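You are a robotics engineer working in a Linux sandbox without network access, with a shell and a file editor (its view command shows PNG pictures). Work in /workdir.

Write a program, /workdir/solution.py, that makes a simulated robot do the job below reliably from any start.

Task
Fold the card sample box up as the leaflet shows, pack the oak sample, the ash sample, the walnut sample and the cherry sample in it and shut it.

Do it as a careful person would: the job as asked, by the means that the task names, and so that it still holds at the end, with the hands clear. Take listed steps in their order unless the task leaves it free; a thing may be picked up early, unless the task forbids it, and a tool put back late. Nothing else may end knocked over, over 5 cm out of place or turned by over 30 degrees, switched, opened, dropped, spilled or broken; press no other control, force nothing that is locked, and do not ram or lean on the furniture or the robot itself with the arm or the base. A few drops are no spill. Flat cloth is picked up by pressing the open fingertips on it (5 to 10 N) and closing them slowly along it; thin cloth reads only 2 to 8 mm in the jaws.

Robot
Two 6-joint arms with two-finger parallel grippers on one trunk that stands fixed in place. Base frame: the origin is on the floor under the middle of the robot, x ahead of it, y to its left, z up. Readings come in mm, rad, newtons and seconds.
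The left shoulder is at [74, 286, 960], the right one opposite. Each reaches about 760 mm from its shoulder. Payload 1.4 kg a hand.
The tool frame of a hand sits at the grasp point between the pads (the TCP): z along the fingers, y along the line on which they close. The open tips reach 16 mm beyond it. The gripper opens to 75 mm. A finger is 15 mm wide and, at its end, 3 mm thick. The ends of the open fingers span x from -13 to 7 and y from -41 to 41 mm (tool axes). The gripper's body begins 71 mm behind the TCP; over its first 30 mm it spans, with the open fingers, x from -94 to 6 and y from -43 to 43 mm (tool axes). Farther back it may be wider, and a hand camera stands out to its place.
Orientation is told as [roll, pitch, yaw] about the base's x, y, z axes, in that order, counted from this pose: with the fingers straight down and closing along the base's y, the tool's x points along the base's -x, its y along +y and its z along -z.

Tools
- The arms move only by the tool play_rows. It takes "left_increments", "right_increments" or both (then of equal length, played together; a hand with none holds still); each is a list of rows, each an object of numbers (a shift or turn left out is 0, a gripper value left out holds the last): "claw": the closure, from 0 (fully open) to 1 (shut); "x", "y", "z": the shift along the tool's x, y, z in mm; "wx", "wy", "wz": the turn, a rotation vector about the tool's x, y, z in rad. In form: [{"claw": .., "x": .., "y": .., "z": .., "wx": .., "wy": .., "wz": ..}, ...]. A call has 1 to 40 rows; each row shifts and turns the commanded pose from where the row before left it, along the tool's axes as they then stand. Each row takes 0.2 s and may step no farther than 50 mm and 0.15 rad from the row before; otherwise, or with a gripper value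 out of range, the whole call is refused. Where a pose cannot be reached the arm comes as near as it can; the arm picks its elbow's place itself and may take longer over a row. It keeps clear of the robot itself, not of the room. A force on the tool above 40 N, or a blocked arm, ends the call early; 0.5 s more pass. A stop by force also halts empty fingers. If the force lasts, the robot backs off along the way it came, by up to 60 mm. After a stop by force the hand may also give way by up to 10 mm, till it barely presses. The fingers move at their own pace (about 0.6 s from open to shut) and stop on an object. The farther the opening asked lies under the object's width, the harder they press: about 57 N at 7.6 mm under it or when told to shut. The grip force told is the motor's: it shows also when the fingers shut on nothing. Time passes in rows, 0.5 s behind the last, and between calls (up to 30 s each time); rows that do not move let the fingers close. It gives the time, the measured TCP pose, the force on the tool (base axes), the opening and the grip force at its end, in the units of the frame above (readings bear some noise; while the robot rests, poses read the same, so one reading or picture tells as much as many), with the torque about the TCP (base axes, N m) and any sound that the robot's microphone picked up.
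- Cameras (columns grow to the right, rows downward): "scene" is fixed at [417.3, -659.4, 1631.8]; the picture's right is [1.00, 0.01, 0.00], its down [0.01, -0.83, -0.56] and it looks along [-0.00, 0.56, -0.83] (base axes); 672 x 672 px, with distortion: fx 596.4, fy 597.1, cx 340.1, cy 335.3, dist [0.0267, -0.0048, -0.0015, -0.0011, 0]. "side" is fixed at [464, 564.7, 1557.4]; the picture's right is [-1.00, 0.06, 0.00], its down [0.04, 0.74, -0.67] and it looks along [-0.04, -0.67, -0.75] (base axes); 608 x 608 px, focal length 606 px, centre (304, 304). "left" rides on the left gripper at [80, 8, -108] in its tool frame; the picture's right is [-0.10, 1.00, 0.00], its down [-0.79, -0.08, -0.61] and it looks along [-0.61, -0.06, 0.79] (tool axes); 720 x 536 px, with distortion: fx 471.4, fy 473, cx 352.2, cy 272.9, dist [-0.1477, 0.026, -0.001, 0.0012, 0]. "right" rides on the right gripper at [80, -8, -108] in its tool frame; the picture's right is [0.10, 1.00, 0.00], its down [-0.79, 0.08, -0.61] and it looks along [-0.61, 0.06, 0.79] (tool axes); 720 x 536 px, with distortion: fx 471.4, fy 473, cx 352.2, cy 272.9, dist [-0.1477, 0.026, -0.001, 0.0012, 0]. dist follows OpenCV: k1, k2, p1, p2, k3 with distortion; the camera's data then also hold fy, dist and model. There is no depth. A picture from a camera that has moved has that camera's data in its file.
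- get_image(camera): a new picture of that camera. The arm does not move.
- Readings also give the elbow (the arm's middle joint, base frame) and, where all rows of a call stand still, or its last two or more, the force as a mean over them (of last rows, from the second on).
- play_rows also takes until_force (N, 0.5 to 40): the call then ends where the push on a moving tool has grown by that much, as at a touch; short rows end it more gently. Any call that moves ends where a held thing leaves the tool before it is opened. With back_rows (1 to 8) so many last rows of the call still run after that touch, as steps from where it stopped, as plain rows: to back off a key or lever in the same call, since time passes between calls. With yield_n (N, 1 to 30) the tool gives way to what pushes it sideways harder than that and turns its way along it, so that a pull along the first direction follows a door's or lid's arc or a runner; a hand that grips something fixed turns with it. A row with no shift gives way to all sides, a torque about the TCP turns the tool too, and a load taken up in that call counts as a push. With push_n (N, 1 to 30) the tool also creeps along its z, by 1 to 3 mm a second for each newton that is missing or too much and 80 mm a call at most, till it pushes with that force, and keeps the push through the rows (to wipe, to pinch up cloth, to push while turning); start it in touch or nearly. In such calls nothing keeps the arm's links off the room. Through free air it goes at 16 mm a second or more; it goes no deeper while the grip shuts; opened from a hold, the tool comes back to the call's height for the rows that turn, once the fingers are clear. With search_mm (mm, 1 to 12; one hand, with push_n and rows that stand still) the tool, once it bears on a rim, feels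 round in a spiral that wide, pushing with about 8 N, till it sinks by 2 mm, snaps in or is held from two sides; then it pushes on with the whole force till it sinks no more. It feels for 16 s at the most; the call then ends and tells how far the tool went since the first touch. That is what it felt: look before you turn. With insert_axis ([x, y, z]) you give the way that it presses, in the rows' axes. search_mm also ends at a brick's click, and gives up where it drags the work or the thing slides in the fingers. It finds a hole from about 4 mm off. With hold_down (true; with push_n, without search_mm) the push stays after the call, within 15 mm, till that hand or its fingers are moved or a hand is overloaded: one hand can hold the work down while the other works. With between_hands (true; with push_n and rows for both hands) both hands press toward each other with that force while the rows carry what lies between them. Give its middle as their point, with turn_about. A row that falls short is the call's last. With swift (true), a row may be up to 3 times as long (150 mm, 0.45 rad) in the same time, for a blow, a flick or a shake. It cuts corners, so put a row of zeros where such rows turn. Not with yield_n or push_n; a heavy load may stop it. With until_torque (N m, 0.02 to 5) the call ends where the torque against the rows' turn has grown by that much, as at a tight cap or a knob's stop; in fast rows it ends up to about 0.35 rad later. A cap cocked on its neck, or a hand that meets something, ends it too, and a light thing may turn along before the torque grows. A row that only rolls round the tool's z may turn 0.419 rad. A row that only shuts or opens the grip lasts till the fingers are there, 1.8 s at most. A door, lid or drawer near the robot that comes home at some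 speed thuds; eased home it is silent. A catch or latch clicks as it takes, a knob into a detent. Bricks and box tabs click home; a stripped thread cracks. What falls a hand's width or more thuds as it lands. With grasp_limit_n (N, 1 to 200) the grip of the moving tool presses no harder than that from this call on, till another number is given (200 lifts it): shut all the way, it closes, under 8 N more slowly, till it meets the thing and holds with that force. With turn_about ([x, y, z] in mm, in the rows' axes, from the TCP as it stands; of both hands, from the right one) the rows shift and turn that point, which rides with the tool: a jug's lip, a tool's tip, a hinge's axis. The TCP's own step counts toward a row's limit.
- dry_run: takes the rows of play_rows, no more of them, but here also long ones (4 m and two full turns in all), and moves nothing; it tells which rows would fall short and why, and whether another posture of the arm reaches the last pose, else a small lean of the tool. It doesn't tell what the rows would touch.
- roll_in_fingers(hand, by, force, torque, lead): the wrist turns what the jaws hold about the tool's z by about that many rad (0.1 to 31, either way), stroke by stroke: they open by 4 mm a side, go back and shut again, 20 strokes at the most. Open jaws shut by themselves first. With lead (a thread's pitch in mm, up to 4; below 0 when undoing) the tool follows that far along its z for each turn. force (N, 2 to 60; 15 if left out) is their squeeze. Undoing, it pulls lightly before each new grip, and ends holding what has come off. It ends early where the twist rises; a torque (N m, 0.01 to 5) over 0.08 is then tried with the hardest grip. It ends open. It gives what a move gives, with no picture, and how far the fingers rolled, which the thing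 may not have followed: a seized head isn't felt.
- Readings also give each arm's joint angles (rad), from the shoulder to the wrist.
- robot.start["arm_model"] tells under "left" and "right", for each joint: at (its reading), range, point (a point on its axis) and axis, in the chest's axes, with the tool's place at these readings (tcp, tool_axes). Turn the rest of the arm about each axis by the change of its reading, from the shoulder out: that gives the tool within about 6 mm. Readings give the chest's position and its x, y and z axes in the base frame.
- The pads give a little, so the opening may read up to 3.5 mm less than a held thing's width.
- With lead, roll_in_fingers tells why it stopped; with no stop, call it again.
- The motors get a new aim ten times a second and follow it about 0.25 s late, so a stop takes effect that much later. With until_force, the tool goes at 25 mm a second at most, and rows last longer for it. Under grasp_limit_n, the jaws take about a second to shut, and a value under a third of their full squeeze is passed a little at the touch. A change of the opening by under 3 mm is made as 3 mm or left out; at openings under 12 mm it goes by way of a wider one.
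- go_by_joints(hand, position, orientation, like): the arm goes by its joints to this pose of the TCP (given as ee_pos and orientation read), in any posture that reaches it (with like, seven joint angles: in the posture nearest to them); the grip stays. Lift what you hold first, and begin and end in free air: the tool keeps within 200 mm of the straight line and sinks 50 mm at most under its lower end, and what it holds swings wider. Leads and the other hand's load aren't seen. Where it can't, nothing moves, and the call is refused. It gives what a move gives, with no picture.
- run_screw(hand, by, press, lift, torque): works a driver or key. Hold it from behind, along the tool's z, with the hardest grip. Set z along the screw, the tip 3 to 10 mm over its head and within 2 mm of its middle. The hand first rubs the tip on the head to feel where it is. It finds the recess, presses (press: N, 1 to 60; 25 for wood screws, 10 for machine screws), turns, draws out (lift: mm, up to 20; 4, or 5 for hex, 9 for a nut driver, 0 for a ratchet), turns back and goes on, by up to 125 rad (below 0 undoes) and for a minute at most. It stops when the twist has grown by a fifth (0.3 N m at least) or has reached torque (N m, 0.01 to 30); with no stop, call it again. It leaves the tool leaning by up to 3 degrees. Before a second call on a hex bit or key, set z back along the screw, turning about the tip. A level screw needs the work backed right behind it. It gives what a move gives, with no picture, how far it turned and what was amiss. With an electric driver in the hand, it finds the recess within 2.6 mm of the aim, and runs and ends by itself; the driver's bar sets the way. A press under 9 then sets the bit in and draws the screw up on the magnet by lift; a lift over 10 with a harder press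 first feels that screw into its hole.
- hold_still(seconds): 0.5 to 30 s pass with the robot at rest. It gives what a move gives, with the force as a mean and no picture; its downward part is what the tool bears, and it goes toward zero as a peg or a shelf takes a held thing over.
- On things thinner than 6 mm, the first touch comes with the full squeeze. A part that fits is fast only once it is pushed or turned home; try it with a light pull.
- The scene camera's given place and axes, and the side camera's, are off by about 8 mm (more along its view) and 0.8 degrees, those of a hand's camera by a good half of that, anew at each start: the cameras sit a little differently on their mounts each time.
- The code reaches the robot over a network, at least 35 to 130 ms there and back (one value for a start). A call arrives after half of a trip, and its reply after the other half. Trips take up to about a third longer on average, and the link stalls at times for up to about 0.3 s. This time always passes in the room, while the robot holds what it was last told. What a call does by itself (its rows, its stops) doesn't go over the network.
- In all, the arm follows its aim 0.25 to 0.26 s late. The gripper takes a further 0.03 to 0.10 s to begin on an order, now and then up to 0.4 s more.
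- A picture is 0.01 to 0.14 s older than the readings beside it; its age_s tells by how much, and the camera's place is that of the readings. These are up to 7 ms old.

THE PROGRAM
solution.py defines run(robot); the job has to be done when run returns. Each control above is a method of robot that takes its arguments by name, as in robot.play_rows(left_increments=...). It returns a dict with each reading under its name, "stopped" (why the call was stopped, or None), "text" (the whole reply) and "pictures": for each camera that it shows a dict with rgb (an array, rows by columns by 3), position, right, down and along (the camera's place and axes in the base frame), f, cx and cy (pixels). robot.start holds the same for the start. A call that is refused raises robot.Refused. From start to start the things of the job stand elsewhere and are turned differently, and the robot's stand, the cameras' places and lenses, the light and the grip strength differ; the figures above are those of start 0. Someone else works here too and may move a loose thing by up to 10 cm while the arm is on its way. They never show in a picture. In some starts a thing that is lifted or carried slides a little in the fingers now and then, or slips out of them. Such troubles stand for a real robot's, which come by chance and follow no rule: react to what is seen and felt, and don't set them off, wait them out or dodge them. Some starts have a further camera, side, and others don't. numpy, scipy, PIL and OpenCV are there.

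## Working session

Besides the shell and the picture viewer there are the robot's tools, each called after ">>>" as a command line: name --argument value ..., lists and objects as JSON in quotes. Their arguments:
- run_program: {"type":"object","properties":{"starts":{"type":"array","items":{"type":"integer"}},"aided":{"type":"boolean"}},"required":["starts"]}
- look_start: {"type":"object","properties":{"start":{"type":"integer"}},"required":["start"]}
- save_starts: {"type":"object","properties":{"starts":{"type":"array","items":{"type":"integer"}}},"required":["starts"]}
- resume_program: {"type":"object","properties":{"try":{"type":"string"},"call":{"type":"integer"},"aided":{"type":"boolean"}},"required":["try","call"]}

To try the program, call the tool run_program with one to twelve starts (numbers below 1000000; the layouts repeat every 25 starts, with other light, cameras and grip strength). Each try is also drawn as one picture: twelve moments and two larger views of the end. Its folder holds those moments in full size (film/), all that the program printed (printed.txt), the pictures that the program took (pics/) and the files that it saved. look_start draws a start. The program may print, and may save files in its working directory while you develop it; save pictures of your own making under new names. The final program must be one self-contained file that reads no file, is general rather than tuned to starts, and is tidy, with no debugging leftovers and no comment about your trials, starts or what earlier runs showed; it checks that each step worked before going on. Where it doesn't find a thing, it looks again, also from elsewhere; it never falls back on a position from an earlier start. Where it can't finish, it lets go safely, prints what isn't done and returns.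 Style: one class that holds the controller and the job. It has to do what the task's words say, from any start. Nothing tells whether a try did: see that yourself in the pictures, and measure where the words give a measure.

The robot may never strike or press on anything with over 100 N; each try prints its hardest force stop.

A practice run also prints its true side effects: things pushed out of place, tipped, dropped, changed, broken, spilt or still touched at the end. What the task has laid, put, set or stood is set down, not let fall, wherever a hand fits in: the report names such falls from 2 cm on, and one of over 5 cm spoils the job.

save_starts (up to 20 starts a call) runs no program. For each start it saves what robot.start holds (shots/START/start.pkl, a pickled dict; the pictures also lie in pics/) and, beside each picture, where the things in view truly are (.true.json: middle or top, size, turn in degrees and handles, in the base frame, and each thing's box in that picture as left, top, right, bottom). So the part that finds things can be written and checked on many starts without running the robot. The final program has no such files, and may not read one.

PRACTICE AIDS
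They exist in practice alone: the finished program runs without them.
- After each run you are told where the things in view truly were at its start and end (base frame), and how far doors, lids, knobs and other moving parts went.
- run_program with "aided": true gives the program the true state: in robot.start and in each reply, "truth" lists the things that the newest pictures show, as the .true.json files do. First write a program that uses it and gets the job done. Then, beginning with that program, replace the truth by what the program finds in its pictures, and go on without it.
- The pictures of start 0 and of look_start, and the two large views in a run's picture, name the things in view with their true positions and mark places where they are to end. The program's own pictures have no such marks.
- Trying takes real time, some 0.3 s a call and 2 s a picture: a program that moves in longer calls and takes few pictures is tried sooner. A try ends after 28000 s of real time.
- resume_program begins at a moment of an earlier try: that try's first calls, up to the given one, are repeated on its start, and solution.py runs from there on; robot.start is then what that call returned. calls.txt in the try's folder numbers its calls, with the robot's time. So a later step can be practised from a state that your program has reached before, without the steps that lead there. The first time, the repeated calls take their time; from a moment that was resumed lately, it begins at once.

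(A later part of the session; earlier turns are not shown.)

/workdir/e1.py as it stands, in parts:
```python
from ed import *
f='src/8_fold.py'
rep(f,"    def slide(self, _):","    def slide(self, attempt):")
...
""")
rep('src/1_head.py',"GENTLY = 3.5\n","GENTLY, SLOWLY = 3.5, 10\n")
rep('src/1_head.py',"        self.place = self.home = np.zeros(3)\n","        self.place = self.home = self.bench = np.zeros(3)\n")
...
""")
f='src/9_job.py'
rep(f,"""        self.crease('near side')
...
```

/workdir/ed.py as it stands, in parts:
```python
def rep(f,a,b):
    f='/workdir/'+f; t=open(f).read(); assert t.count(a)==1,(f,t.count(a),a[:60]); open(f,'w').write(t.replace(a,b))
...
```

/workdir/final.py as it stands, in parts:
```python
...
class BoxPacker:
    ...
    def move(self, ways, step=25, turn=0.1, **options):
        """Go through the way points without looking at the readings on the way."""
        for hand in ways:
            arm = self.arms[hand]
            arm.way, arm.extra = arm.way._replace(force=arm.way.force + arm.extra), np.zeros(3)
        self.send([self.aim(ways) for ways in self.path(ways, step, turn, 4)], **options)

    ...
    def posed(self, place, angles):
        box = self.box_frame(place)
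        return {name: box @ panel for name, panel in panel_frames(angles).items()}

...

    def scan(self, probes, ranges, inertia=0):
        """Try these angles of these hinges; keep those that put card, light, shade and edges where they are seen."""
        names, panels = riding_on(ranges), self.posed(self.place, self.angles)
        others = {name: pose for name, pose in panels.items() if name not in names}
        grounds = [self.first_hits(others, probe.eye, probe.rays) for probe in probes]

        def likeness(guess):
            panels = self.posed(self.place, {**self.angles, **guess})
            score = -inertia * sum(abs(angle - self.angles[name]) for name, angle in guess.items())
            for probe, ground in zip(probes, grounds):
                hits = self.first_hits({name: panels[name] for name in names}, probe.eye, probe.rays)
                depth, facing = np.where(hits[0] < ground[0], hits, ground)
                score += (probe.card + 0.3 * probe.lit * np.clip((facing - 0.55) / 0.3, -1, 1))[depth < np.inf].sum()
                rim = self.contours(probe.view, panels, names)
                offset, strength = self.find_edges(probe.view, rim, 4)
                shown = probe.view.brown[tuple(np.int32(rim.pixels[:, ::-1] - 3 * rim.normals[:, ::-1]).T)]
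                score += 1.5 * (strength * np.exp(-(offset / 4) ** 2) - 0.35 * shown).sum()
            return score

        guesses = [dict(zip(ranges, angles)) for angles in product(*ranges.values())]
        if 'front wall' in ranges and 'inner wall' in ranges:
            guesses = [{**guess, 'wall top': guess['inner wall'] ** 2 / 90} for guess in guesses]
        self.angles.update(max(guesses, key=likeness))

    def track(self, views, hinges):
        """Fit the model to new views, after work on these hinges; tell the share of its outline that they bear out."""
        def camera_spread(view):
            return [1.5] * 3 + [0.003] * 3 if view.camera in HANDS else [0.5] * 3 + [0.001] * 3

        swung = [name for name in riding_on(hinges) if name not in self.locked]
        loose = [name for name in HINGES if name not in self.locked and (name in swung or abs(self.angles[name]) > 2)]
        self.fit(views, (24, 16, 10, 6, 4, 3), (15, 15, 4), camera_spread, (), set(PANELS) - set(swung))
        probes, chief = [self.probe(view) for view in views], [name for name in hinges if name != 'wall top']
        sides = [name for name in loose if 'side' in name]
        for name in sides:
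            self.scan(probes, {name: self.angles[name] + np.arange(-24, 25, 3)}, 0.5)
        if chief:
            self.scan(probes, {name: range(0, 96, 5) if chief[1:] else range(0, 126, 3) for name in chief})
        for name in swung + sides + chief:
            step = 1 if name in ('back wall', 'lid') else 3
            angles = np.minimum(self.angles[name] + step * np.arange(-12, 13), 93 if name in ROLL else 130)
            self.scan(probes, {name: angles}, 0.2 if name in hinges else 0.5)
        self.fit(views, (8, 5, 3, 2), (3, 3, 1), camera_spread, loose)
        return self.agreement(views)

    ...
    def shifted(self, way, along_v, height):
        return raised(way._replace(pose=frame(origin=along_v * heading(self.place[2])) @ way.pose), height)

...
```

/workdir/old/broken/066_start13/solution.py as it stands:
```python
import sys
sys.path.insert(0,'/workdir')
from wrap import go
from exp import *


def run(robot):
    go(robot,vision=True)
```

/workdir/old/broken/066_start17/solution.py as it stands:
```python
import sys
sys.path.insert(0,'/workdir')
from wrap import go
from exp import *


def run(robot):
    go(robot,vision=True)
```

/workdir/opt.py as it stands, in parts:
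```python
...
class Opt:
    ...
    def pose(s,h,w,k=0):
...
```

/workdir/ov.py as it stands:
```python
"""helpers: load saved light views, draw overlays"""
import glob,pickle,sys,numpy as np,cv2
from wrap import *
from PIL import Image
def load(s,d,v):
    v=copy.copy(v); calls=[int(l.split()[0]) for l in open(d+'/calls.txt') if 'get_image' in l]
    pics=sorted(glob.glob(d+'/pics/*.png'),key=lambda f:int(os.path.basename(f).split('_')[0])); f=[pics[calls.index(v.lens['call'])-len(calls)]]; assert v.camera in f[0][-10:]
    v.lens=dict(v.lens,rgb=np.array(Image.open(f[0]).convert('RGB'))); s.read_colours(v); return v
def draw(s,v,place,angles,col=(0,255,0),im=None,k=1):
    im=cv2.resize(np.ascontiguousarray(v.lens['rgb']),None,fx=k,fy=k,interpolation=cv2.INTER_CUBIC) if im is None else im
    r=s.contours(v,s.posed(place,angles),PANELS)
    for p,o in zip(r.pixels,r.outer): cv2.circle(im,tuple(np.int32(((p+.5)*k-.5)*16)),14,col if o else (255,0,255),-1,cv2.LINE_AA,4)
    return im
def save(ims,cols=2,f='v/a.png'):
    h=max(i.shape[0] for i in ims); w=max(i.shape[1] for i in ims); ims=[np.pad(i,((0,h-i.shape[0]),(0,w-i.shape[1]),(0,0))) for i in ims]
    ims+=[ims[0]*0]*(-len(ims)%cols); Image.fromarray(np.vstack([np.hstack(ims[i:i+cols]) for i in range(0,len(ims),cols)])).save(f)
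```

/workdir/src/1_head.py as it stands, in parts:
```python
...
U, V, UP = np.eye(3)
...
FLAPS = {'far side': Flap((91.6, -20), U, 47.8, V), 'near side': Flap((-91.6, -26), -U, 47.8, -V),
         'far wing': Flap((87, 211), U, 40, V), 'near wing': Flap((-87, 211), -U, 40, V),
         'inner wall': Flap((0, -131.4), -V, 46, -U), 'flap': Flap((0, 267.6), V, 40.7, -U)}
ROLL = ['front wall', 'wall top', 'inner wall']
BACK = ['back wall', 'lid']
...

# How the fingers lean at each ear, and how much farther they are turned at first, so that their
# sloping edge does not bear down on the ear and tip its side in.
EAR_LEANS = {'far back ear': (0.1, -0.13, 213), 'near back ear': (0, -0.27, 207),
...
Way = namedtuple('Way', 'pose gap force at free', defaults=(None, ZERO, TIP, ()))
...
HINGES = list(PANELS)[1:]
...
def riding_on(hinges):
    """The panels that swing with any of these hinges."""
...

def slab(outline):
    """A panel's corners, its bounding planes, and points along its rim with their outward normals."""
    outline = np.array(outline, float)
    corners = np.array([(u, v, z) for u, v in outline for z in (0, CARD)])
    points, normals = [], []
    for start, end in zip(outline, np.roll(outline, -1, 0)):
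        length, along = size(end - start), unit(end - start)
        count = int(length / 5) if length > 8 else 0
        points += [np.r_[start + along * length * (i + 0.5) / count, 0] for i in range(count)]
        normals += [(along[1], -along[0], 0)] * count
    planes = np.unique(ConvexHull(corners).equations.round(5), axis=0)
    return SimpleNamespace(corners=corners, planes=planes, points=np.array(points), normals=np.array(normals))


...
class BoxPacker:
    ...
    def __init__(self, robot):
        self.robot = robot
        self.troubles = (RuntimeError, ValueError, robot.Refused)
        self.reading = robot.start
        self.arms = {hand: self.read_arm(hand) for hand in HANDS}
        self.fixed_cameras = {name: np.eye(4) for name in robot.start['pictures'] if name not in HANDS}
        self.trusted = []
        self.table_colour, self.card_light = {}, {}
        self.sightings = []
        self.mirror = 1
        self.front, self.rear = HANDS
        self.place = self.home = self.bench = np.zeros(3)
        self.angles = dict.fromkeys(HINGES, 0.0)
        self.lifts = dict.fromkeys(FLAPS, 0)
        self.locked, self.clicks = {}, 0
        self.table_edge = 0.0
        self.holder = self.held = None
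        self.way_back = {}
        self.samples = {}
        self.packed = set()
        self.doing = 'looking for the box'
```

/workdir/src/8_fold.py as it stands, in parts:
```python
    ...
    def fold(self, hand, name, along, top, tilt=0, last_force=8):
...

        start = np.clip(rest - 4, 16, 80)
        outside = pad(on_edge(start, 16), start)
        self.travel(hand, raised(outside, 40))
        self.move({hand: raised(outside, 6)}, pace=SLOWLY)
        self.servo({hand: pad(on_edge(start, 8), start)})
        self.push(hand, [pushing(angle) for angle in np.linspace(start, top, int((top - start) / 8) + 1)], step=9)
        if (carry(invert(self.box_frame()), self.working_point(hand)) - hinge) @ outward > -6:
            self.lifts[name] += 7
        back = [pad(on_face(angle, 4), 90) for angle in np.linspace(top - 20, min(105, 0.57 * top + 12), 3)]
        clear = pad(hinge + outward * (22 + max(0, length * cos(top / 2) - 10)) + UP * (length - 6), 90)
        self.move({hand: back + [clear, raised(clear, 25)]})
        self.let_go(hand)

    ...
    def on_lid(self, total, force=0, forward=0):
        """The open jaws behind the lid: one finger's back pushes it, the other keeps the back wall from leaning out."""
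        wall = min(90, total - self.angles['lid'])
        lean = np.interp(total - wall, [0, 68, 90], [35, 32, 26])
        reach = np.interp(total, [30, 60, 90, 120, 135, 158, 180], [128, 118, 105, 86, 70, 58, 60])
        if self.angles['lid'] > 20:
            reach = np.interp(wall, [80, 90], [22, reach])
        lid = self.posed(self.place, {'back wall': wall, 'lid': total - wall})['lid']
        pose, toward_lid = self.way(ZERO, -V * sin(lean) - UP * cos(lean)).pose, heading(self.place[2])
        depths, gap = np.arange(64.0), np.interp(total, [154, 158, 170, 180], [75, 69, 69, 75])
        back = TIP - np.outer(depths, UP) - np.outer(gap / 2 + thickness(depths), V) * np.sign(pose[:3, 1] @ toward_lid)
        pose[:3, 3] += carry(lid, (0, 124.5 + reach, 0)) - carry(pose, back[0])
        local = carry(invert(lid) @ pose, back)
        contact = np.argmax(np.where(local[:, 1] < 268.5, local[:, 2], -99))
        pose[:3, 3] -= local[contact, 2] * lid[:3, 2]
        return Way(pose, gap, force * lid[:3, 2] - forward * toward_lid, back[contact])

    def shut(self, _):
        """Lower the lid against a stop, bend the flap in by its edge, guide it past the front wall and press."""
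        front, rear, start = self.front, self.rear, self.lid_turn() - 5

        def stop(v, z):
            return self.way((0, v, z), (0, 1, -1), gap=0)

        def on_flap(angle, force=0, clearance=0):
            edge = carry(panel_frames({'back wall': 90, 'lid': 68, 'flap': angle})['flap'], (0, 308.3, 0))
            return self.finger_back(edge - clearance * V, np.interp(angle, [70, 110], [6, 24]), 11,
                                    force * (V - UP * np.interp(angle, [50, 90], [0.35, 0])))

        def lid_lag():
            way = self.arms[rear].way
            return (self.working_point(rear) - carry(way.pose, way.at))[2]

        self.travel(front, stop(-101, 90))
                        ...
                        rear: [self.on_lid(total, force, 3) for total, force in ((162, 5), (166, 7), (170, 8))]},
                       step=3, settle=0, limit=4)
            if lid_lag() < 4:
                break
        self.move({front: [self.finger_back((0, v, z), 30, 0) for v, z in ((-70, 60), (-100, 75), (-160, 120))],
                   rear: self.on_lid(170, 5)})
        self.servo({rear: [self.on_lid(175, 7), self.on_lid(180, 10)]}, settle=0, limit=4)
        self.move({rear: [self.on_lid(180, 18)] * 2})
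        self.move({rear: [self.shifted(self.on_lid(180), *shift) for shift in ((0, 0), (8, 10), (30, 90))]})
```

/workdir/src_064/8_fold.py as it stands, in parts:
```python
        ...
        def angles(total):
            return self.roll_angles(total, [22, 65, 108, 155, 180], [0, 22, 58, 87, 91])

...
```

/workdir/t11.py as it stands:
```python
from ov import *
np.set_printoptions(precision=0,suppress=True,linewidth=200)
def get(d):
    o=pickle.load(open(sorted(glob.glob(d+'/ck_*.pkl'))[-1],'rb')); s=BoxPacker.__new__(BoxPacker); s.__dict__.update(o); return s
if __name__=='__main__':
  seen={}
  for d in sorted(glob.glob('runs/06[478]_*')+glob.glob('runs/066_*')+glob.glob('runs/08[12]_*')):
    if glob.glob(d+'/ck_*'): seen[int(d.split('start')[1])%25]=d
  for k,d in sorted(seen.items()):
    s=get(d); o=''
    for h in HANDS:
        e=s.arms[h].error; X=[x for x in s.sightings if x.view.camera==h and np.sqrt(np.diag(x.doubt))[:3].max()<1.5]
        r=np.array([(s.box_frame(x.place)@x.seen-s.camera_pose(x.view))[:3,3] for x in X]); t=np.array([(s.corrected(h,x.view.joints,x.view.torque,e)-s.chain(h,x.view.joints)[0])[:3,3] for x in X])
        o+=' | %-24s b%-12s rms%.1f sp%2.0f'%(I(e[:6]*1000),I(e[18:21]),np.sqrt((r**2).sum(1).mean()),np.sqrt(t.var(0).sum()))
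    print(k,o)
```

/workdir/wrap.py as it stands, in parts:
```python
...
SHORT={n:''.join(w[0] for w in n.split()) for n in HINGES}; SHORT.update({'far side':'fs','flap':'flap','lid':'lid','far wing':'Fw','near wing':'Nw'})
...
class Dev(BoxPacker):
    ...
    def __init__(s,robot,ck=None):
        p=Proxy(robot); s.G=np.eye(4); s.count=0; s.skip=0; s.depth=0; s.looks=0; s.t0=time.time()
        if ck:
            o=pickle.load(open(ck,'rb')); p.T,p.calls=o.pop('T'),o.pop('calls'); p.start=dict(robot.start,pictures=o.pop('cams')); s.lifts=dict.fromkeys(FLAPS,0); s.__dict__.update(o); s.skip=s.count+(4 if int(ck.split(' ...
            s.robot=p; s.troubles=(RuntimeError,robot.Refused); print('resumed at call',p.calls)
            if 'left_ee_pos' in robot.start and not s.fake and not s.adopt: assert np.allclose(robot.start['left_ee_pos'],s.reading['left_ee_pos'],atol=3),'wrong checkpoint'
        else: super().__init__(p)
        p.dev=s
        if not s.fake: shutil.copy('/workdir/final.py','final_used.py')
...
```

```bash
cd /workdir && cat ds.py; T=4 python3 tk.py shut 1 'runs/093_*'; python3 tv.py 093:623/42 2>&1 | tail -3; cat tv.py
```

```text
"""dataset of looks for track()"""
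from ov import *
import final
def fresh(L):
    s=final.BoxPacker.__new__(final.BoxPacker); s.mirror=L['mirror']; s.table_colour=L['colour']; s.place,s.angles=L['prior'][0].copy(),dict(L['prior'][1]); s.home=L['home']; s.packed=L['packed']; s.doing=L['doing']; s.samples={}; s.locked={*ROLL,'far side','near side','far front ear','near front ear'} if sum(s.angles[n] for n in ROLL)>255 else set()
    s.rear,s.front=HANDS[::s.mirror]; return s
def get(f):
    L=pickle.load(open(f,'rb')); s=fresh(L); d=os.path.dirname(f); s.card_light={}
    if os.path.exists(d+'/cl.pkl'): s.card_light=pickle.load(open(d+'/cl.pkl','rb'))
    else: [s.probe(load(s,d,v)) for v in pickle.load(open(d+'/look_01.pkl','rb'))['views']]; pickle.dump(s.card_light,open(d+'/cl.tmp%d'%os.getpid(),'wb')); os.rename(d+'/cl.tmp%d'%os.getpid(),d+'/cl.pkl')
    return s,L,[load(s,os.path.dirname(f),v) for v in L['views']]
def index(pat='runs/06*_start*'):
    return [(f,pickle.load(open(f,'rb'))) for f in sorted(glob.glob(pat+'/look_*.pkl'))]
def show(fs,out='v/a.png',k=1,over=True):
    ims=[]
    for f in fs:
        s,L,vs=get(f)
        for v in vs:
            im=draw(s,v,*L['true']) if over else v.lens['rgb']
            if v.camera=='scene':
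                c=s.project(v,s.corners(L['true'][0])).mean(0).astype(int); im=draw(s,v,*L['true'],k=2) if over else cv2.resize(im,None,fx=2,fy=2); im=im[max(0,2*c[1]-268):,max(0,2*c[0]-250):][:536,:500]
            ims.append(im)
    save(ims,3,out)
if __name__=='__main__': show(sys.argv[1:])
    else: [s.probe(load(s,d,v)) for v in pickle.load(open(d+'/look_01.pkl','rb'))['views']]; pickle.dump(s.card_light,open(d+'/cl.tmp%d'%os.getpid(),'wb')); os.rename(d+'/cl.tmp%d'%os.getpid(),d+'/cl.pkl')
                                                     ~~~~^^^^^^^^^^^^^^^^^^^^^^^
FileNotFoundError: [Errno 2] No such file or directory: 'runs/093_start623/look_01.pkl'
from ds import *
ims=[]
for a in sys.argv[1:]:
    r,rest=a.split(':'); st,n=rest.split('/'); s,L,vs=get(f'runs/{r}_start{st}/look_{n}.pkl')
    H={'break_back':['back wall','lid'],'raise_back':['back wall','lid']}.get(L['act'],L['hinges']); s.track(vs,H); N=riding_on(H)
    print(a,'est',{SHORT[n]:round(x) for n,x in s.angles.items() if abs(x)>2},'true',{SHORT[n]:round(x) for n,x in L['true'][1].items() if abs(x)>2})
    for v in vs:
        k=2 if v.camera=='scene' else 1; im=draw(s,v,s.place,s.angles,k=k); c=(k*s.project(v,s.corners()[:60]).mean(0)).astype(int)
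        ims.append(im[max(0,c[1]-230):,max(0,c[0]-250):][:460,:500])
save(ims,3)multiprocessing.pool.RemoteTraceback: 
"""
Traceback (most recent call last):
  File "/workdir/tk.py", line 5, in one
    s,L,vs=get(f); t=time.process_time(); H={'break_back':['back wall','lid'],'raise_back':['back wall','lid']}.get(L['act'],L['hinges']); r=s.track(vs,H); p,A=L['true']
           ~~~^^^
  File "/workdir/ds.py", line 10, in get
    else: [s.probe(load(s,d,v)) for v in pickle.load(open(d+'/look_01.pkl','rb'))['views']]; pickle.dump(s.card_light,open(d+'/cl.tmp%d'%os.getpid(),'wb')); os.rename(d+'/cl.tmp%d'%os.getpid(),d+'/cl.pkl')
                                                     ~~~~^^^^^^^^^^^^^^^^^^^^^^^
FileNotFoundError: [Errno 2] No such file or directory: 'runs/093_start623/look_01.pkl'
"""

The above exception was the direct cause of the following exception:

Traceback (most recent call last):
  File "/workdir/tk.py", line 13, in <module>
    R=Pool(2).map(one,X,1); S=dict(SHORT,roll='roll')
FileNotFoundError: [Errno 2] No such file or directory: 'runs/093_start623/look_01.pkl'
```

```bash
cd /workdir && python3 - <<'EOF'
from t11 import *
pickle.dump(get('runs/093_start623').card_light,open('runs/093_start623/cl.pkl','wb'))
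EOF
python3 tv.py 093:623/42 093:623/45 2>&1 | tail -3
```

```text
093:623/42 est {'fw': 90, 'wt': 90, 'iw': 90, 'bw': 66, 'lid': 35, 'flap': 35, 'fs': 89, 'ffe': 90, 'fbe': 91, 'Fw': 96, 'ns': 89, 'nfe': 90, 'nbe': 88, 'Nw': 98} true {'fw': 89, 'wt': 87, 'iw': 92, 'bw': 52, 'lid': 53, 'flap': 23, 'fs': 89, 'ffe': 90, 'fbe': 88, 'Fw': 101, 'ns': 89, 'nfe': 90, 'nbe': 86, 'Nw': 95}
093:623/45 est {'fw': 90, 'wt': 90, 'iw': 90, 'bw': 89, 'lid': 77, 'flap': 32, 'fs': 89, 'ffe': 90, 'fbe': 90, 'Fw': 127, 'ns': 89, 'nfe': 90, 'nbe': 92, 'Nw': 96} true {'fw': 89, 'wt': 87, 'iw': 92, 'bw': 88, 'lid': 95, 'flap': 85, 'fs': 90, 'ffe': 90, 'fbe': 89, 'Fw': 94, 'ns': 90, 'nfe': 90, 'nbe': 89, 'Nw': 91}
```

View /workdir/v/a.png

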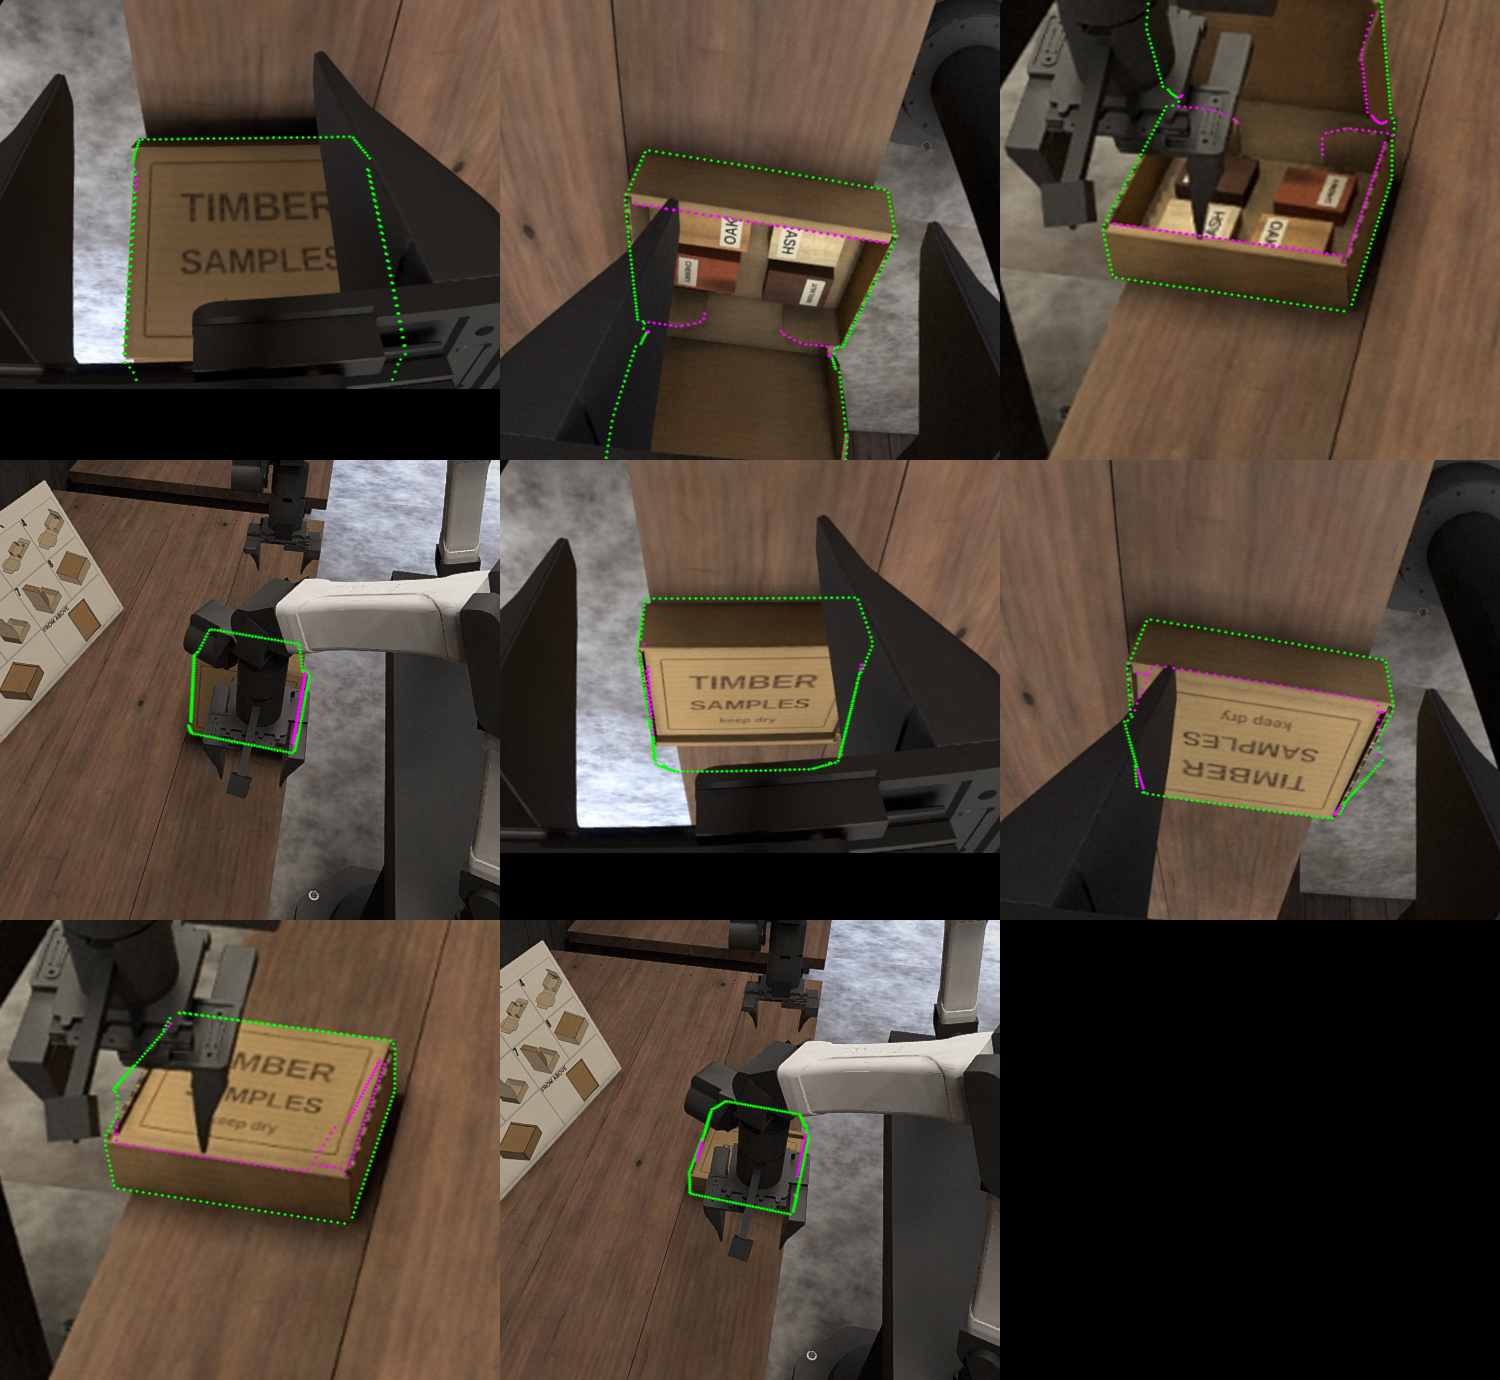

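```bash
cd /workdir && (T=5 python3 tk.py shut,break_back,raise_back,lay_lid 1 'runs/0[89][123]_*' > v/before.txt 2>&1; cut -c1-200 v/before.txt)
```

```text
break_back 37 rms [0.9 1.2 0.3] share 0.86..0.95 t 11.0 fw+0.1~0.0 bw-1.9~1.8 flap-1.3~2.6 fs-0.1~0.1 fbe-1.3~2.6 Fw-0.1~0.7 ns-0.1~0.1 nbe-2.7~3.6 Nw-0.6~0.6 roll-0.1~0.0
    081:501/22 [ 0.7 -1.4 -0. ] 0.90 ['bw', 'lid'] nbe-6(80)
    081:501/29 [ 0.4 -1.5  0.3] 0.92 ['bw', 'lid'] fbe-6(82) nbe-6(80)
    081:505/24 [ 1.2 -1.7 -0.3] 0.92 ['bw', 'lid'] nbe-6(87)
    081:505/31 [ 1.  -1.1  0.1] 0.91 ['bw', 'lid'] nbe-7(87)
    081:505/32 [ 0.9 -1.3  0.1] 0.90 ['bw', 'lid'] nbe-7(87)
    081:505/33 [ 1.  -2.2  0.2] 0.89 ['bw', 'lid'] bw-7(13) lid+9(-0) flap-6(48) nbe-7(87)
    081:505/34 [ 1.  -1.9 -0.2] 0.91 ['bw', 'lid'] lid+6(-0) nbe-7(87)
    081:505/35 [ 1.4 -2.3 -0.4] 0.92 ['bw', 'lid'] bw-6(17) lid+8(-0) nbe-7(87)
    081:510/23 [ 1.2 -1.3  0.4] 0.87 ['bw', 'lid'] nbe-7(81)
    081:510/30 [ 1.3 -1.4 -0.3] 0.90 ['bw', 'lid'] bw-5(13) lid+7(-0) fbe-6(84) nbe-7(81)
    081:510/31 [ 1.  -2.  -0.1] 0.90 ['bw', 'lid'] fbe-6(84) nbe-7(81)
    081:510/32 [ 0.8 -1.4  0.1] 0.91 ['bw', 'lid'] fbe-6(84) nbe-7(81)
    082:505/23 [ 0.8 -1.2  0.3] 0.93 ['bw', 'lid'] nbe-7(86)
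    082:505/29 [ 0.4 -1.8 -0.4] 0.91 ['bw', 'lid'] nbe-7(86)
    082:528/21 [ 1.2 -0.2  0.2] 0.93 ['bw', 'lid'] fbe-5(87)
    082:528/28 [ 0.9 -0.8  0.5] 0.91 ['bw', 'lid'] fbe-6(87)
    082:535/23 [ 1.  -0.   0.2] 0.93 ['bw', 'lid'] nbe-5(82)
    082:535/30 [ 1.4 -1.  -0.2] 0.91 ['bw', 'lid'] nbe-5(82)
lay_lid 15 rms [0.7 0.8 0.3] share 0.91..0.96 t 11.3 fw+0.1~0.0 bw-0.6~0.3 flap-1.5~1.8 fs-0.1~0.1 fbe-0.7~2.7 Fw+0.4~0.7 ns-0.1~0.1 nbe-1.7~3.2 Nw-1.2~0.6 roll-0.0~0.0
    081:501/24 [ 0.6 -1.1 -0.1] 0.94 ['bw', 'lid'] nbe-6(80)
    081:505/26 [ 1.2 -1.3  0.6] 0.96 ['bw', 'lid'] nbe-7(87)
    081:510/25 [1.1 0.  0.4] 0.94 ['bw', 'lid'] nbe-5(81)
    082:505/25 [0.5 0.3 0.2] 0.96 ['bw', 'lid'] nbe-6(86)
    082:508/24 [ 0.  -1.2  0.1] 0.92 ['bw', 'lid'] fbe-5(83)
    082:528/23 [ 1.2 -0.3  0.1] 0.95 ['bw', 'lid'] fbe-6(87)
raise_back 30 rms [0.9 0.9 0.3] share 0.85..0.94 t 11.3 fw+0.1~0.0 bw-1.7~1.8 lid+1.2~4.5 flap-2.1~1.8 fs-0.1~0.1 fbe-4.9~3.5 Fw+0.3~0.8 ns-0.1~0.1 nbe-3.9~3.6 Nw-0.4~1.0 roll-0.0~0.0
    081:501/23 [ 0.8 -2.2 -0.1] 0.92 ['bw', 'lid'] fbe-6(85) nbe-7(85)
    081:501/30 [ 0.4 -2.1  0.1] 0.91 ['bw', 'lid'] fbe-7(84) nbe-7(84)
    081:504/22 [0.5 0.4 0.3] 0.94 ['bw', 'lid'] fbe-5(84)
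    081:504/29 [0.3 0.6 0. ] 0.92 ['bw', 'lid'] bw-6(36) lid+8(0) fbe-5(84)
    081:505/25 [ 1.1 -1.5  0.7] 0.94 ['bw', 'lid'] nbe-7(87)
    081:505/36 [ 1.5 -1.5  0.6] 0.91 ['bw', 'lid'] flap-7(46) nbe-8(87)
    081:507/22 [ 0.7 -0.1  0.2] 0.91 ['bw', 'lid'] fbe-5(87)
    081:507/28 [ 0.2 -0.1  0.2] 0.92 ['bw', 'lid'] lid+6(0) fbe-6(87)
    081:510/24 [ 1.1 -0.2  0.4] 0.92 ['bw', 'lid'] fbe-5(85) nbe-7(85)
    081:510/33 [ 0.8 -1.3  0.1] 0.89 ['bw', 'lid'] nbe-8(85)
    081:515/31 [ 1.5  1.  -0.2] 0.94 ['bw', 'lid'] fbe-5(84)
    082:505/24 [ 0.8 -1.6  0.2] 0.93 ['bw', 'lid'] nbe-8(86)
    082:505/30 [ 0.3 -1.2 -0.3] 0.92 ['bw', 'lid'] lid+6(0) nbe-7(86)
    082:508/23 [-0.  -0.2  0.1] 0.93 ['bw', 'lid'] fbe-6(84)
    082:508/30 [ 0.7 -0.7  0. ] 0.86 ['bw', 'lid'] bw-7(37) lid+9(5) flap-6(49) fbe-7(84)
    082:522/24 [ 1.  -0.  -0.3] 0.88 ['bw', 'lid'] fbe-5(84) nbe-6(84)
    082:522/30 [ 0.7 -0.1 -0.2] 0.90 ['bw', 'lid'] fbe-7(84)
    082:528/22 [ 1.3 -0.6  0.2] 0.92 ['bw', 'lid'] fbe-5(87)
    082:528/29 [ 1.8 -1.1  0.5] 0.91 ['bw', 'lid'] fbe-6(87) nbe-6(84)
    082:535/24 [ 0.9 -0.3 -0.2] 0.90 ['bw', 'lid'] nbe-6(84)
    082:535/31 [ 1.2 -0.3 -0.1] 0.89 ['bw', 'lid'] fbe-5(85) nbe-6(84)
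    092:623/25 [0.3 0.2 0.5] 0.91 ['bw', 'lid'] nbe-5(84)
    093:623/36 [ 0.2  0.8 -0.2] 0.86 ['bw', 'lid'] lid+6(3)
shut 18 rms [1.1 1.1 0.3] share 0.84..0.96 t 10.8 fw+0.1~0.0 bw+1.8~5.3 lid-0.9~7.5 flap+0.0~3.7 fs-0.7~0.2 fbe+0.0~0.9 Fw+0.0~1.6 ns-0.7~0.3 nbe+0.0~1.5 Nw+0.0~1.6 roll-0.0~0.0
    093:623/42 [ 1.1  0.5 -0.1] 0.85 ['bw', 'lid'] bw+14(52) lid-18(53) flap+12(23)
    093:623/43 [ 0.6  1.9 -0.4] 0.85 ['bw', 'lid'] bw+16(52) lid-19(52) flap+10(23) Nw+5(93)
    093:623/44 [1.1 2.2 0.4] 0.84 ['bw', 'lid'] bw+17(52) lid-19(52) flap+8(23) nbe+6(86)
    093:623/45 [-0.5  1.3 -0. ] 0.86 ['bw', 'lid'] lid-18(95)
```

```bash
cd /workdir && python3 - <<'EOF'
from ed import *
rep('src/1_head.py','''
# How the fingers lean at each ear''','''SHUT = {'back wall': 88, 'lid': 95, 'flap': 85, 'far wing': 92, 'near wing': 92}

# How the fingers lean at each ear''')
rep('src/1_head.py','''def slab(outline):''','''def rough_guesses(hinges):
    """Coarse steps through all that one hinge can do, or the front's or the back's chain of hinges."""
    pairs = product(range(0, 96, 5), repeat=2)
    if hinges == ROLL:
        return [dict(zip(ROLL, (wall, inner ** 2 / 90, inner))) for wall, inner in pairs]
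    if hinges == BACK:
        return [dict(zip(BACK, pair)) for pair in pairs] + [SHUT]
    return [{hinges[0]: angle} for angle in range(0, 126, 3)]


def slab(outline):''')
rep('src/3b_track.py','''    def scan(self, probes, ranges, inertia=0):
        """Try these angles of these hinges; keep those that put card, light, shade and edges where they are seen."""
        names, panels = riding_on(ranges), self.posed(self.place, self.angles)
''','''    def scan(self, probes, guesses, inertia=0):
        """Try these sets of hinge angles; keep the one that puts card, light, shade and edges where they are seen."""
        names, panels = riding_on(guesses[0]), self.posed(self.place, self.angles)
''')
rep('src/3b_track.py','''        guesses = [dict(zip(ranges, angles)) for angles in product(*ranges.values())]
        if 'front wall' in ranges and 'inner wall' in ranges:
            guesses = [{**guess, 'wall top': guess['inner wall'] ** 2 / 90} for guess in guesses]
''','')
rep('src/3b_track.py','''            self.scan(probes, {name: self.angles[name] + np.arange(-24, 25, 3)}, 0.5)
        if chief:
            self.scan(probes, {name: range(0, 96, 5) if chief[1:] else range(0, 126, 3) for name in chief})
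''','''            self.scan(probes, [{name: self.angles[name] + change} for change in range(-24, 25, 3)], 0.5)
        if hinges:
            self.scan(probes, rough_guesses(hinges))
''')
rep('src/3b_track.py','''            self.scan(probes, {name: angles}, 0.2 if name in hinges else 0.5)
''','''            self.scan(probes, [{name: angle} for angle in angles], 0.2 if name in hinges else 0.5)
        if hinges == BACK:
            wall, lid, flap = (self.angles[name] for name in (*BACK, 'flap'))
            self.scan(probes, [{'back wall': wall + shift, 'lid': lid - 1.25 * shift + more, 'flap': flap + bend}
                               for shift, more, bend in product(range(-18, 19, 3), (-2, 0, 2), (-12, 0, 12))], 0.1)
''')
EOF
sh build.sh; grep -n "self.look(" final.py | cut -c1-140; T=5 python3 tk.py shut,raise_back,break_back 1 'runs/0[89][123]_*' > v/after.txt 2>&1; grep -E "^[a-z]|bw[+-]|lid[+-]|flap[+-]" v/after.txt | cut -c1-200
```

```text
1182:            self.look()
1655:                  lambda: self.look(hinges), tries)
1673:                  self.stand_front_wall, lambda: self.look(ROLL), tries=6)
1694:        self.look(ROLL)
1716:                  lambda: self.look(BACK), tries=7)
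1722:        self.step('laying the lid down', lambda: self.lid_turn() < 18, self.lay_lid, lambda: self.look(BACK))
1751:        self.step('shutting the box', lambda: self.lid_turn() > 176, self.shut, lambda: self.look(BACK))
Still running in the background as job /tmp/bash_jobs.1000/aadf91fedb03 (pid 6462).
```

```bash
cd /workdir; J=/tmp/bash_jobs.1000/aadf91fedb03; cat $J/rc 2>/dev/null; ps aux | grep tk.py | head -5; grep -E "^[a-z]|bw[+-]|lid[+-]|flap[+-]" v/after.txt | cut -c1-200; cmp solution.py final_089.py && echo "solution is still final_089"
```

```text
0
agent     6696  0.0  0.0   4320  2660 ?        S    05:24   0:00 grep tk.py
break_back 37 rms [0.9 1.2 0.3] share 0.86..0.95 t 13.6 fw+0.1~0.0 bw-1.9~1.9 flap-1.6~2.7 fs-0.1~0.1 fbe-1.3~2.7 Fw-0.1~0.7 ns-0.1~0.1 nbe-2.6~3.5 Nw-0.6~0.7 roll-0.1~0.0
    081:505/32 [ 0.9 -1.2  0.1] 0.90 ['bw', 'lid'] lid+6(-0) nbe-7(87)
    081:505/33 [ 1.  -2.2  0.2] 0.89 ['bw', 'lid'] bw-6(13) lid+8(-0) nbe-7(87)
    081:505/34 [ 1.  -2.  -0.2] 0.92 ['bw', 'lid'] bw-6(14) lid+7(-0) nbe-7(87)
    081:505/35 [ 1.3 -2.2 -0.4] 0.92 ['bw', 'lid'] bw-5(17) lid+7(-0) nbe-7(87)
    081:510/30 [ 1.3 -1.4 -0.3] 0.90 ['bw', 'lid'] bw-5(13) lid+7(-0) fbe-6(84) nbe-7(81)
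    082:505/29 [ 0.4 -1.8 -0.4] 0.91 ['bw', 'lid'] lid+5(-0) nbe-7(86)
    082:508/29 [ 0.5 -0.6  0.1] 0.87 ['bw', 'lid'] bw-6(15) lid+8(5) flap-7(49) fbe-5(83)
raise_back 30 rms [0.9 0.9 0.3] share 0.85..0.94 t 14.1 fw+0.1~0.0 bw-1.3~1.3 lid+0.2~2.9 flap-2.0~1.8 fs-0.1~0.1 fbe-5.1~3.6 Fw+0.3~0.8 ns-0.1~0.1 nbe-3.8~3.6 Nw-0.4~1.0 roll-0.0~0.0
    081:505/36 [ 1.5 -1.3  0.6] 0.91 ['bw', 'lid'] flap-6(46) nbe-9(87)
    082:508/30 [ 0.7 -0.6  0.1] 0.87 ['bw', 'lid'] lid+5(5) flap-5(49) fbe-7(84)
shut 18 rms [1.1 1.  0.3] share 0.82..0.95 t 13.5 fw+0.1~0.0 bw+1.8~5.7 lid-1.2~7.5 flap+0.0~4.1 fs-0.7~0.2 fbe+0.0~0.9 Fw+0.0~1.6 ns-0.7~0.3 nbe+0.0~1.5 Nw+0.0~1.7 roll-0.0~0.0
    093:623/42 [ 1.3  0.6 -0.1] 0.82 ['bw', 'lid'] bw+18(52) lid-22(53) flap+15(23)
    093:623/43 [ 0.6  1.9 -0.4] 0.85 ['bw', 'lid'] bw+16(52) lid-19(52) flap+10(23) Nw+5(93)
    093:623/44 [1.1 2.2 0.4] 0.84 ['bw', 'lid'] bw+17(52) lid-19(52) flap+8(23) nbe+6(86)
solution is still final_089
```

```bash
cd /workdir && python3 - <<'EOF'
from ed import *
rep('src/1_head.py',"self.lifts = dict.fromkeys(FLAPS, 0)","self.lifts = dict.fromkeys(HINGES, 0)")
rep('wrap.py',"s.lifts=dict.fromkeys(FLAPS,0);","s.lifts=dict.fromkeys(HINGES,0);")
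rep('src/8_fold.py',"self.lifts[name] += 7","self.lifts[name] += 10")
rep('src/1_head.py','''SHUT = {'back wall': 88''','''SPRUNG = {'back wall': 57, 'lid': 54}
SHUT = {'back wall': 88''')
rep('src/8_fold.py','''            reach = np.interp(wall, [80, 90], [22, reach])
''','''            reach = np.interp(total - self.angles['lid'], [90, 100], [15, reach])
''')
rep('src/8_fold.py','''        pose[:3, 3] -= local[contact, 2] * lid[:3, 2]
        return Way(pose, gap''','''        pose[:3, 3] += self.lifts['lid'] * UP - local[contact, 2] * lid[:3, 2]
        return Way(pose, gap''')
rep('src/8_fold.py','''        """Lower the lid against a stop, bend the flap in by its edge, guide it past the front wall and press."""
        front, rear''','''        """Lower the lid against a stop, bend the flap in by its edge, guide it past the front wall and press.

        A lid that has sprung open again is soft in its own crease, so it is pushed there until the back wall stands.
        The last press feels how high the hand truly is, which sets the height of the next try.
        """
        if self.angles['lid'] > 20:
            self.angles.update(SPRUNG)
        front, rear''')
rep('src/8_fold.py','''        self.move({rear: [self.shifted(self.on_lid(180), *shift) for shift in ((0, 0), (8, 10), (30, 90))]})''','''        self.lifts['lid'] = np.clip(self.lifts['lid'] + lid_lag() - 4, -5, 10)
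        self.move({rear: [self.shifted(self.on_lid(180), *shift) for shift in ((0, 4), (8, 14), (30, 90))]})''')
rep('src/9_job.py',"self.shut, lambda: self.look(BACK))","self.shut, lambda: self.look(BACK), tries=6)")
open('exp.py','a').write('''

class Skew(Dev):
    """begin with wrong heights, as a badly calibrated arm would"""
    def __init__(s,robot,ck=None):
        super().__init__(robot,ck)
        if not ck: s.lifts.update({508:{'lid':-8,'near wing':-9},501:{'lid':-8,'far wing':-9},504:{'lid':9,'near side':-10},528:{'lid':-10,'flap':-10},522:{'lid':-6,'far side':-10}}.get(s.st,{}))
    def look(s,*a):
        r=super().look(*a); L={SHORT[n]:round(x) for n,x in s.lifts.items() if x}
        if L!=getattr(s,'told_lifts',None): print('   lifts',L); s.told_lifts=L
        return r
''')
EOF
sh mk.sh "cls=Skew,vision=True"; awk 'length>120' final.py; grep -n "def on_lid" -A20 src/8_fold.py | tail -21; cat fkall.sh; sed -n 1,40p fk.py | cut -c1-200
```

```text
ok
381:    def on_lid(self, total, force=0, forward=0):
382-        """The open jaws behind the lid: one finger's back pushes it, the other keeps the back wall from leaning out."""
383-        wall = min(90, total - self.angles['lid'])
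384-        lean = np.interp(total - wall, [0, 68, 90], [35, 32, 26])
385-        reach = np.interp(total, [30, 60, 90, 120, 135, 158, 180], [128, 118, 105, 86, 70, 58, 60])
386-        if self.angles['lid'] > 20:
387-            reach = np.interp(total - self.angles['lid'], [90, 100], [15, reach])
388-        lid = self.posed(self.place, {'back wall': wall, 'lid': total - wall})['lid']
389-        pose, toward_lid = self.way(ZERO, -V * sin(lean) - UP * cos(lean)).pose, heading(self.place[2])
390-        depths, gap = np.arange(64.0), np.interp(total, [154, 158, 170, 180], [75, 69, 69, 75])
391-        back = TIP - np.outer(depths, UP) - np.outer(gap / 2 + thickness(depths), V) * np.sign(pose[:3, 1] @ toward_lid)
392-        pose[:3, 3] += carry(lid, (0, 124.5 + reach, 0)) - carry(pose, back[0])
393-        local = carry(invert(lid) @ pose, back)
394-        contact = np.argmax(np.where(local[:, 1] < 268.5, local[:, 2], -99))
395-        pose[:3, 3] += self.lifts['lid'] * UP - local[contact, 2] * lid[:3, 2]
396-        return Way(pose, gap, force * lid[:3, 2] - forward * toward_lid, back[contact])
397-
398-    def shut(self, _):
399-        """Lower the lid against a stop, bend the flap in by its edge, guide it past the front wall and press.
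400-
401-        A lid that has sprung open again is soft in its own crease, so it is pushed there until the back wall stands.
# fkall.sh STOP layouts...   (offline dry runs)
stop=$1; shift
printf '%s\n' "$@" | xargs -P2 -I{} sh -c "python3 /workdir/fk.py {} \$(python3 -c 'import json;print(json.load(open(\"/workdir/v/edges.json\"))[{}])') 0 $stop > /tmp/fk{}.txt 2>&1"
for i in "$@"; do grep -v "^in box\|^edge" /tmp/fk$i.txt | grep -v "^  File\|^    \|^Trace" | head -${N:-14} | cut -c1-200; done
"""offline dry run of final.py on a layout: reach, row limits, clearances"""
import sys,pickle,lib,model,geo0
from wrap import *
from scipy.spatial import ConvexHull
class Refused(Exception): pass
class Fake:
    Refused=Refused
    def __init__(s,i):
        s.start=pickle.load(open(f'/workdir/shots/{i}/start.pkl','rb')); s.start['truth']=list(geo0.truth(i).values())
        s.K={h:lib.Kin(s.start,h) for h in HANDS}; s.q={h:np.array(s.start[h+'_joint angles'])[JOINTS] for h in s.K}; s.cmd={h:s.K[h].fk(s.q[h]) for h in s.K}; s.gap={h:75. for h in s.K}
    def read(s):
        r=dict(stopped=None,pictures={},text='')
        for h in s.K:
            T=s.K[h].fk(s.q[h]); r.update({h+'_ee_pos':T[:3,3],h+'_orientation':lib.R2rpy(T[:3,:3]),h+'_joint angles':np.insert(s.q[h],2,0),h+'_finger_gap':s.gap[h],h+'_grasp_force':0})
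        return r
    def go_by_joints(s,**k): return s.read()
    def hold_still(s,**k): return s.read()
    def play_rows(s,**kw):
        for h in s.K:
            rows=kw.get(h+'_increments',[]); assert len(rows)<=40
            for w in rows:
                p=[w.get(k,0) for k in 'xyz']; a=[w.get('w'+k,0) for k in 'xyz']
                if size(p)>50 or size(a)>.15: print('   ROW too long',h,size(p),size(a))
                s.cmd[h]=s.cmd[h]@frame(rotation(a),p); s.q[h],e=s.K[h].ik(s.cmd[h],s.q[h])
                if e>2: print('   IK',h,e)
                if 'claw' in w: s.gap[h]=75*(1-w['claw'])
        return s.read()
EDGE={0:240,12:262}
class F(Dev):
    fake=True; worst={}; width=None; k=0; free=False
    def true_pose(s,h): return s.arms[h].way.pose if hasattr(s.arms[h],'way') else super().true_pose(h)
    def read_gap(s,h): return s.width or super().read_gap(h)
    def photo(s,c): return SimpleNamespace(camera=c)
    def find_blank(s):
        s.look_out(LOOKOUTS[0])
        if not s.sightings: s.place=s.true_place()
    def register(s,v): return None if v.camera not in HANDS else 1
    def photo(s,c): return SimpleNamespace(camera=c,pose=np.eye(4))
    def calibrate(s): pass
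    def survey(s):
```

```bash
cd /workdir && python3 - <<'EOF'
from ed import *
rep('src/8_fold.py','''        self.lifts['lid'] = np.clip(self.lifts['lid'] + lid_lag() - 4, -5, 10)
        self.move({rear: [self.shifted(self.on_lid(180), *shift) for shift in ((0, 4), (8, 14), (30, 90))]})''','''        lift = self.lifts['lid'] + lid_lag() - 4
        self.move({rear: [self.shifted(self.on_lid(180), *shift) for shift in ((0, 0), (8, 10), (30, 90))]})
        self.lifts['lid'] = np.clip(lift, -5, 10)''')
EOF
sh mk.sh "cls=Skew,vision=True"; sed -n 40,120p fk.py | cut -c1-220
```

```text
ok
    def survey(s):
        super().survey()
        if s.x0: s.home[0]=s.x0
    def find_table_edge(s): return s.edge
    def find_samples(s,woods):
        s.look_out(LOOKOUTS[0])
        for w in woods: s.samples.setdefault(w,s.true_sample(w))
    def spot(s,v,w,*a): return .9,s.samples[w]
    def verify(s,*a): return True
    def transfer(s,h,w,g,goal,floor=0):
        s.width=58 if g[0]%180 else 44; print('  ',h,w,I(s.samples[w]),g,'->',I(goal)); r=super().transfer(h,w,g,goal,floor); s.width=None; return r
    def track(s,views,hinges,*a):
        R={'peer':{},'lay_lid':{'back wall':4},'pinch':{n:26 for n in HINGES},'fold_side':{n:85 for n in HINGES},'fold_ear':{n:84 for n in HINGES},'right_side':{n:86 for n in HINGES},'raise_front':dict(zip(ROLL,(24,0,56)
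        for n in hinges: s.angles[n]=R[s.act].get(n,s.angles[n])
        if s.act=='fold_ear': s.angles[hinges[0].split()[0]+' side']=78
        if s.worst: print(s.doing,s.worst); s.worst={}
        s.clicks=2; return 1
    def label_area(s,*a): return 1
    def travel(s,*a): s.free=True; super().travel(*a); s.free=False
    def solve(s,h,w,*a,**k):
        r=super().solve(h,w,*a,**k); return r
    def aim(s,ways):
        r=super().aim(ways); s.k+=1; K=s.robot.r.K; o=[]
        for h,w in ways.items():
            T=s.corrected(h,s.arms[h].wanted,s.gravity(h,s.arms[h].wanted)-.7*STIFFNESS*(r[h][0]-s.arms[h].wanted),s.arms[h].error); l=np.degrees(size(difference(T,w.pose)[3:]))
            if l>(16 if s.free or tip_of(w)[2]>800 else 3): o.append((h[0]+' lean',-l,round(tip_of(w)[2]-740)))
            if w.gap is not None: s.robot.r.gap[h]=w.gap
        if s.k%2==0 or not s.free:
            g=s.robot.r.gap; qc={h:r[h][0] if h in r else s.arms[h].sent_joints for h in HANDS}
            A={h:model.arm(K[h],s.arms[h].wanted,h,g[h]) for h in HANDS}; C={h:model.arm(K[h],qc[h],h,g[h]) for h in HANDS}
            for n,X,m in(('arms',A,22),('cmd',C,30)):
                x=model.dist(X['left'],X['right'],m)
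                if x[0]<m: o.append((n,x[0],x[1:]))
            for h in ways:
                x=model.dist(C[h][:-2],[model.boxpts((-100,-470,780),(140,470,830))],42)
                if x[0]<42: o.append((h[0]+' plate',x[0],(x[1],I(carry(s.chain(h,qc[h])[0],TIP)))))
                z=min((a[:,2].min()-740,i) for i,a in enumerate(A[h]) if i not in(0,5))
                if z[0]<8: o.append((h[0]+' table',*z))
                if s.free:
                    P=s.posed(s.place,s.angles); x=model.dist(A[h][:16],[carry(p,SLABS[n].corners) for n,p in P.items()],12)
                    if x[0]<12: o.append((h[0]+' box',x[0],list(P)[x[2]]))
        for k,v,i in o:
            k=k+' '+s.act
            if k not in s.worst or v<s.worst[k][0]: s.worst[k]=(round(v),i,s.act,I(carry(invert(s.box_frame()),tip_of(next(iter(ways.values()))))))
        return r
if __name__=='__main__':
    os.chdir('/tmp'); i=int(sys.argv[1]); F.edge=float(sys.argv[2]); F.x0=float(sys.argv[3]); F.stop=sys.argv[4] if len(sys.argv)>4 else None; s=F(Fake(i))
    try: s.work()
    except KeyboardInterrupt: pass
    print(i,'calls',s.robot.calls,s.worst)
```

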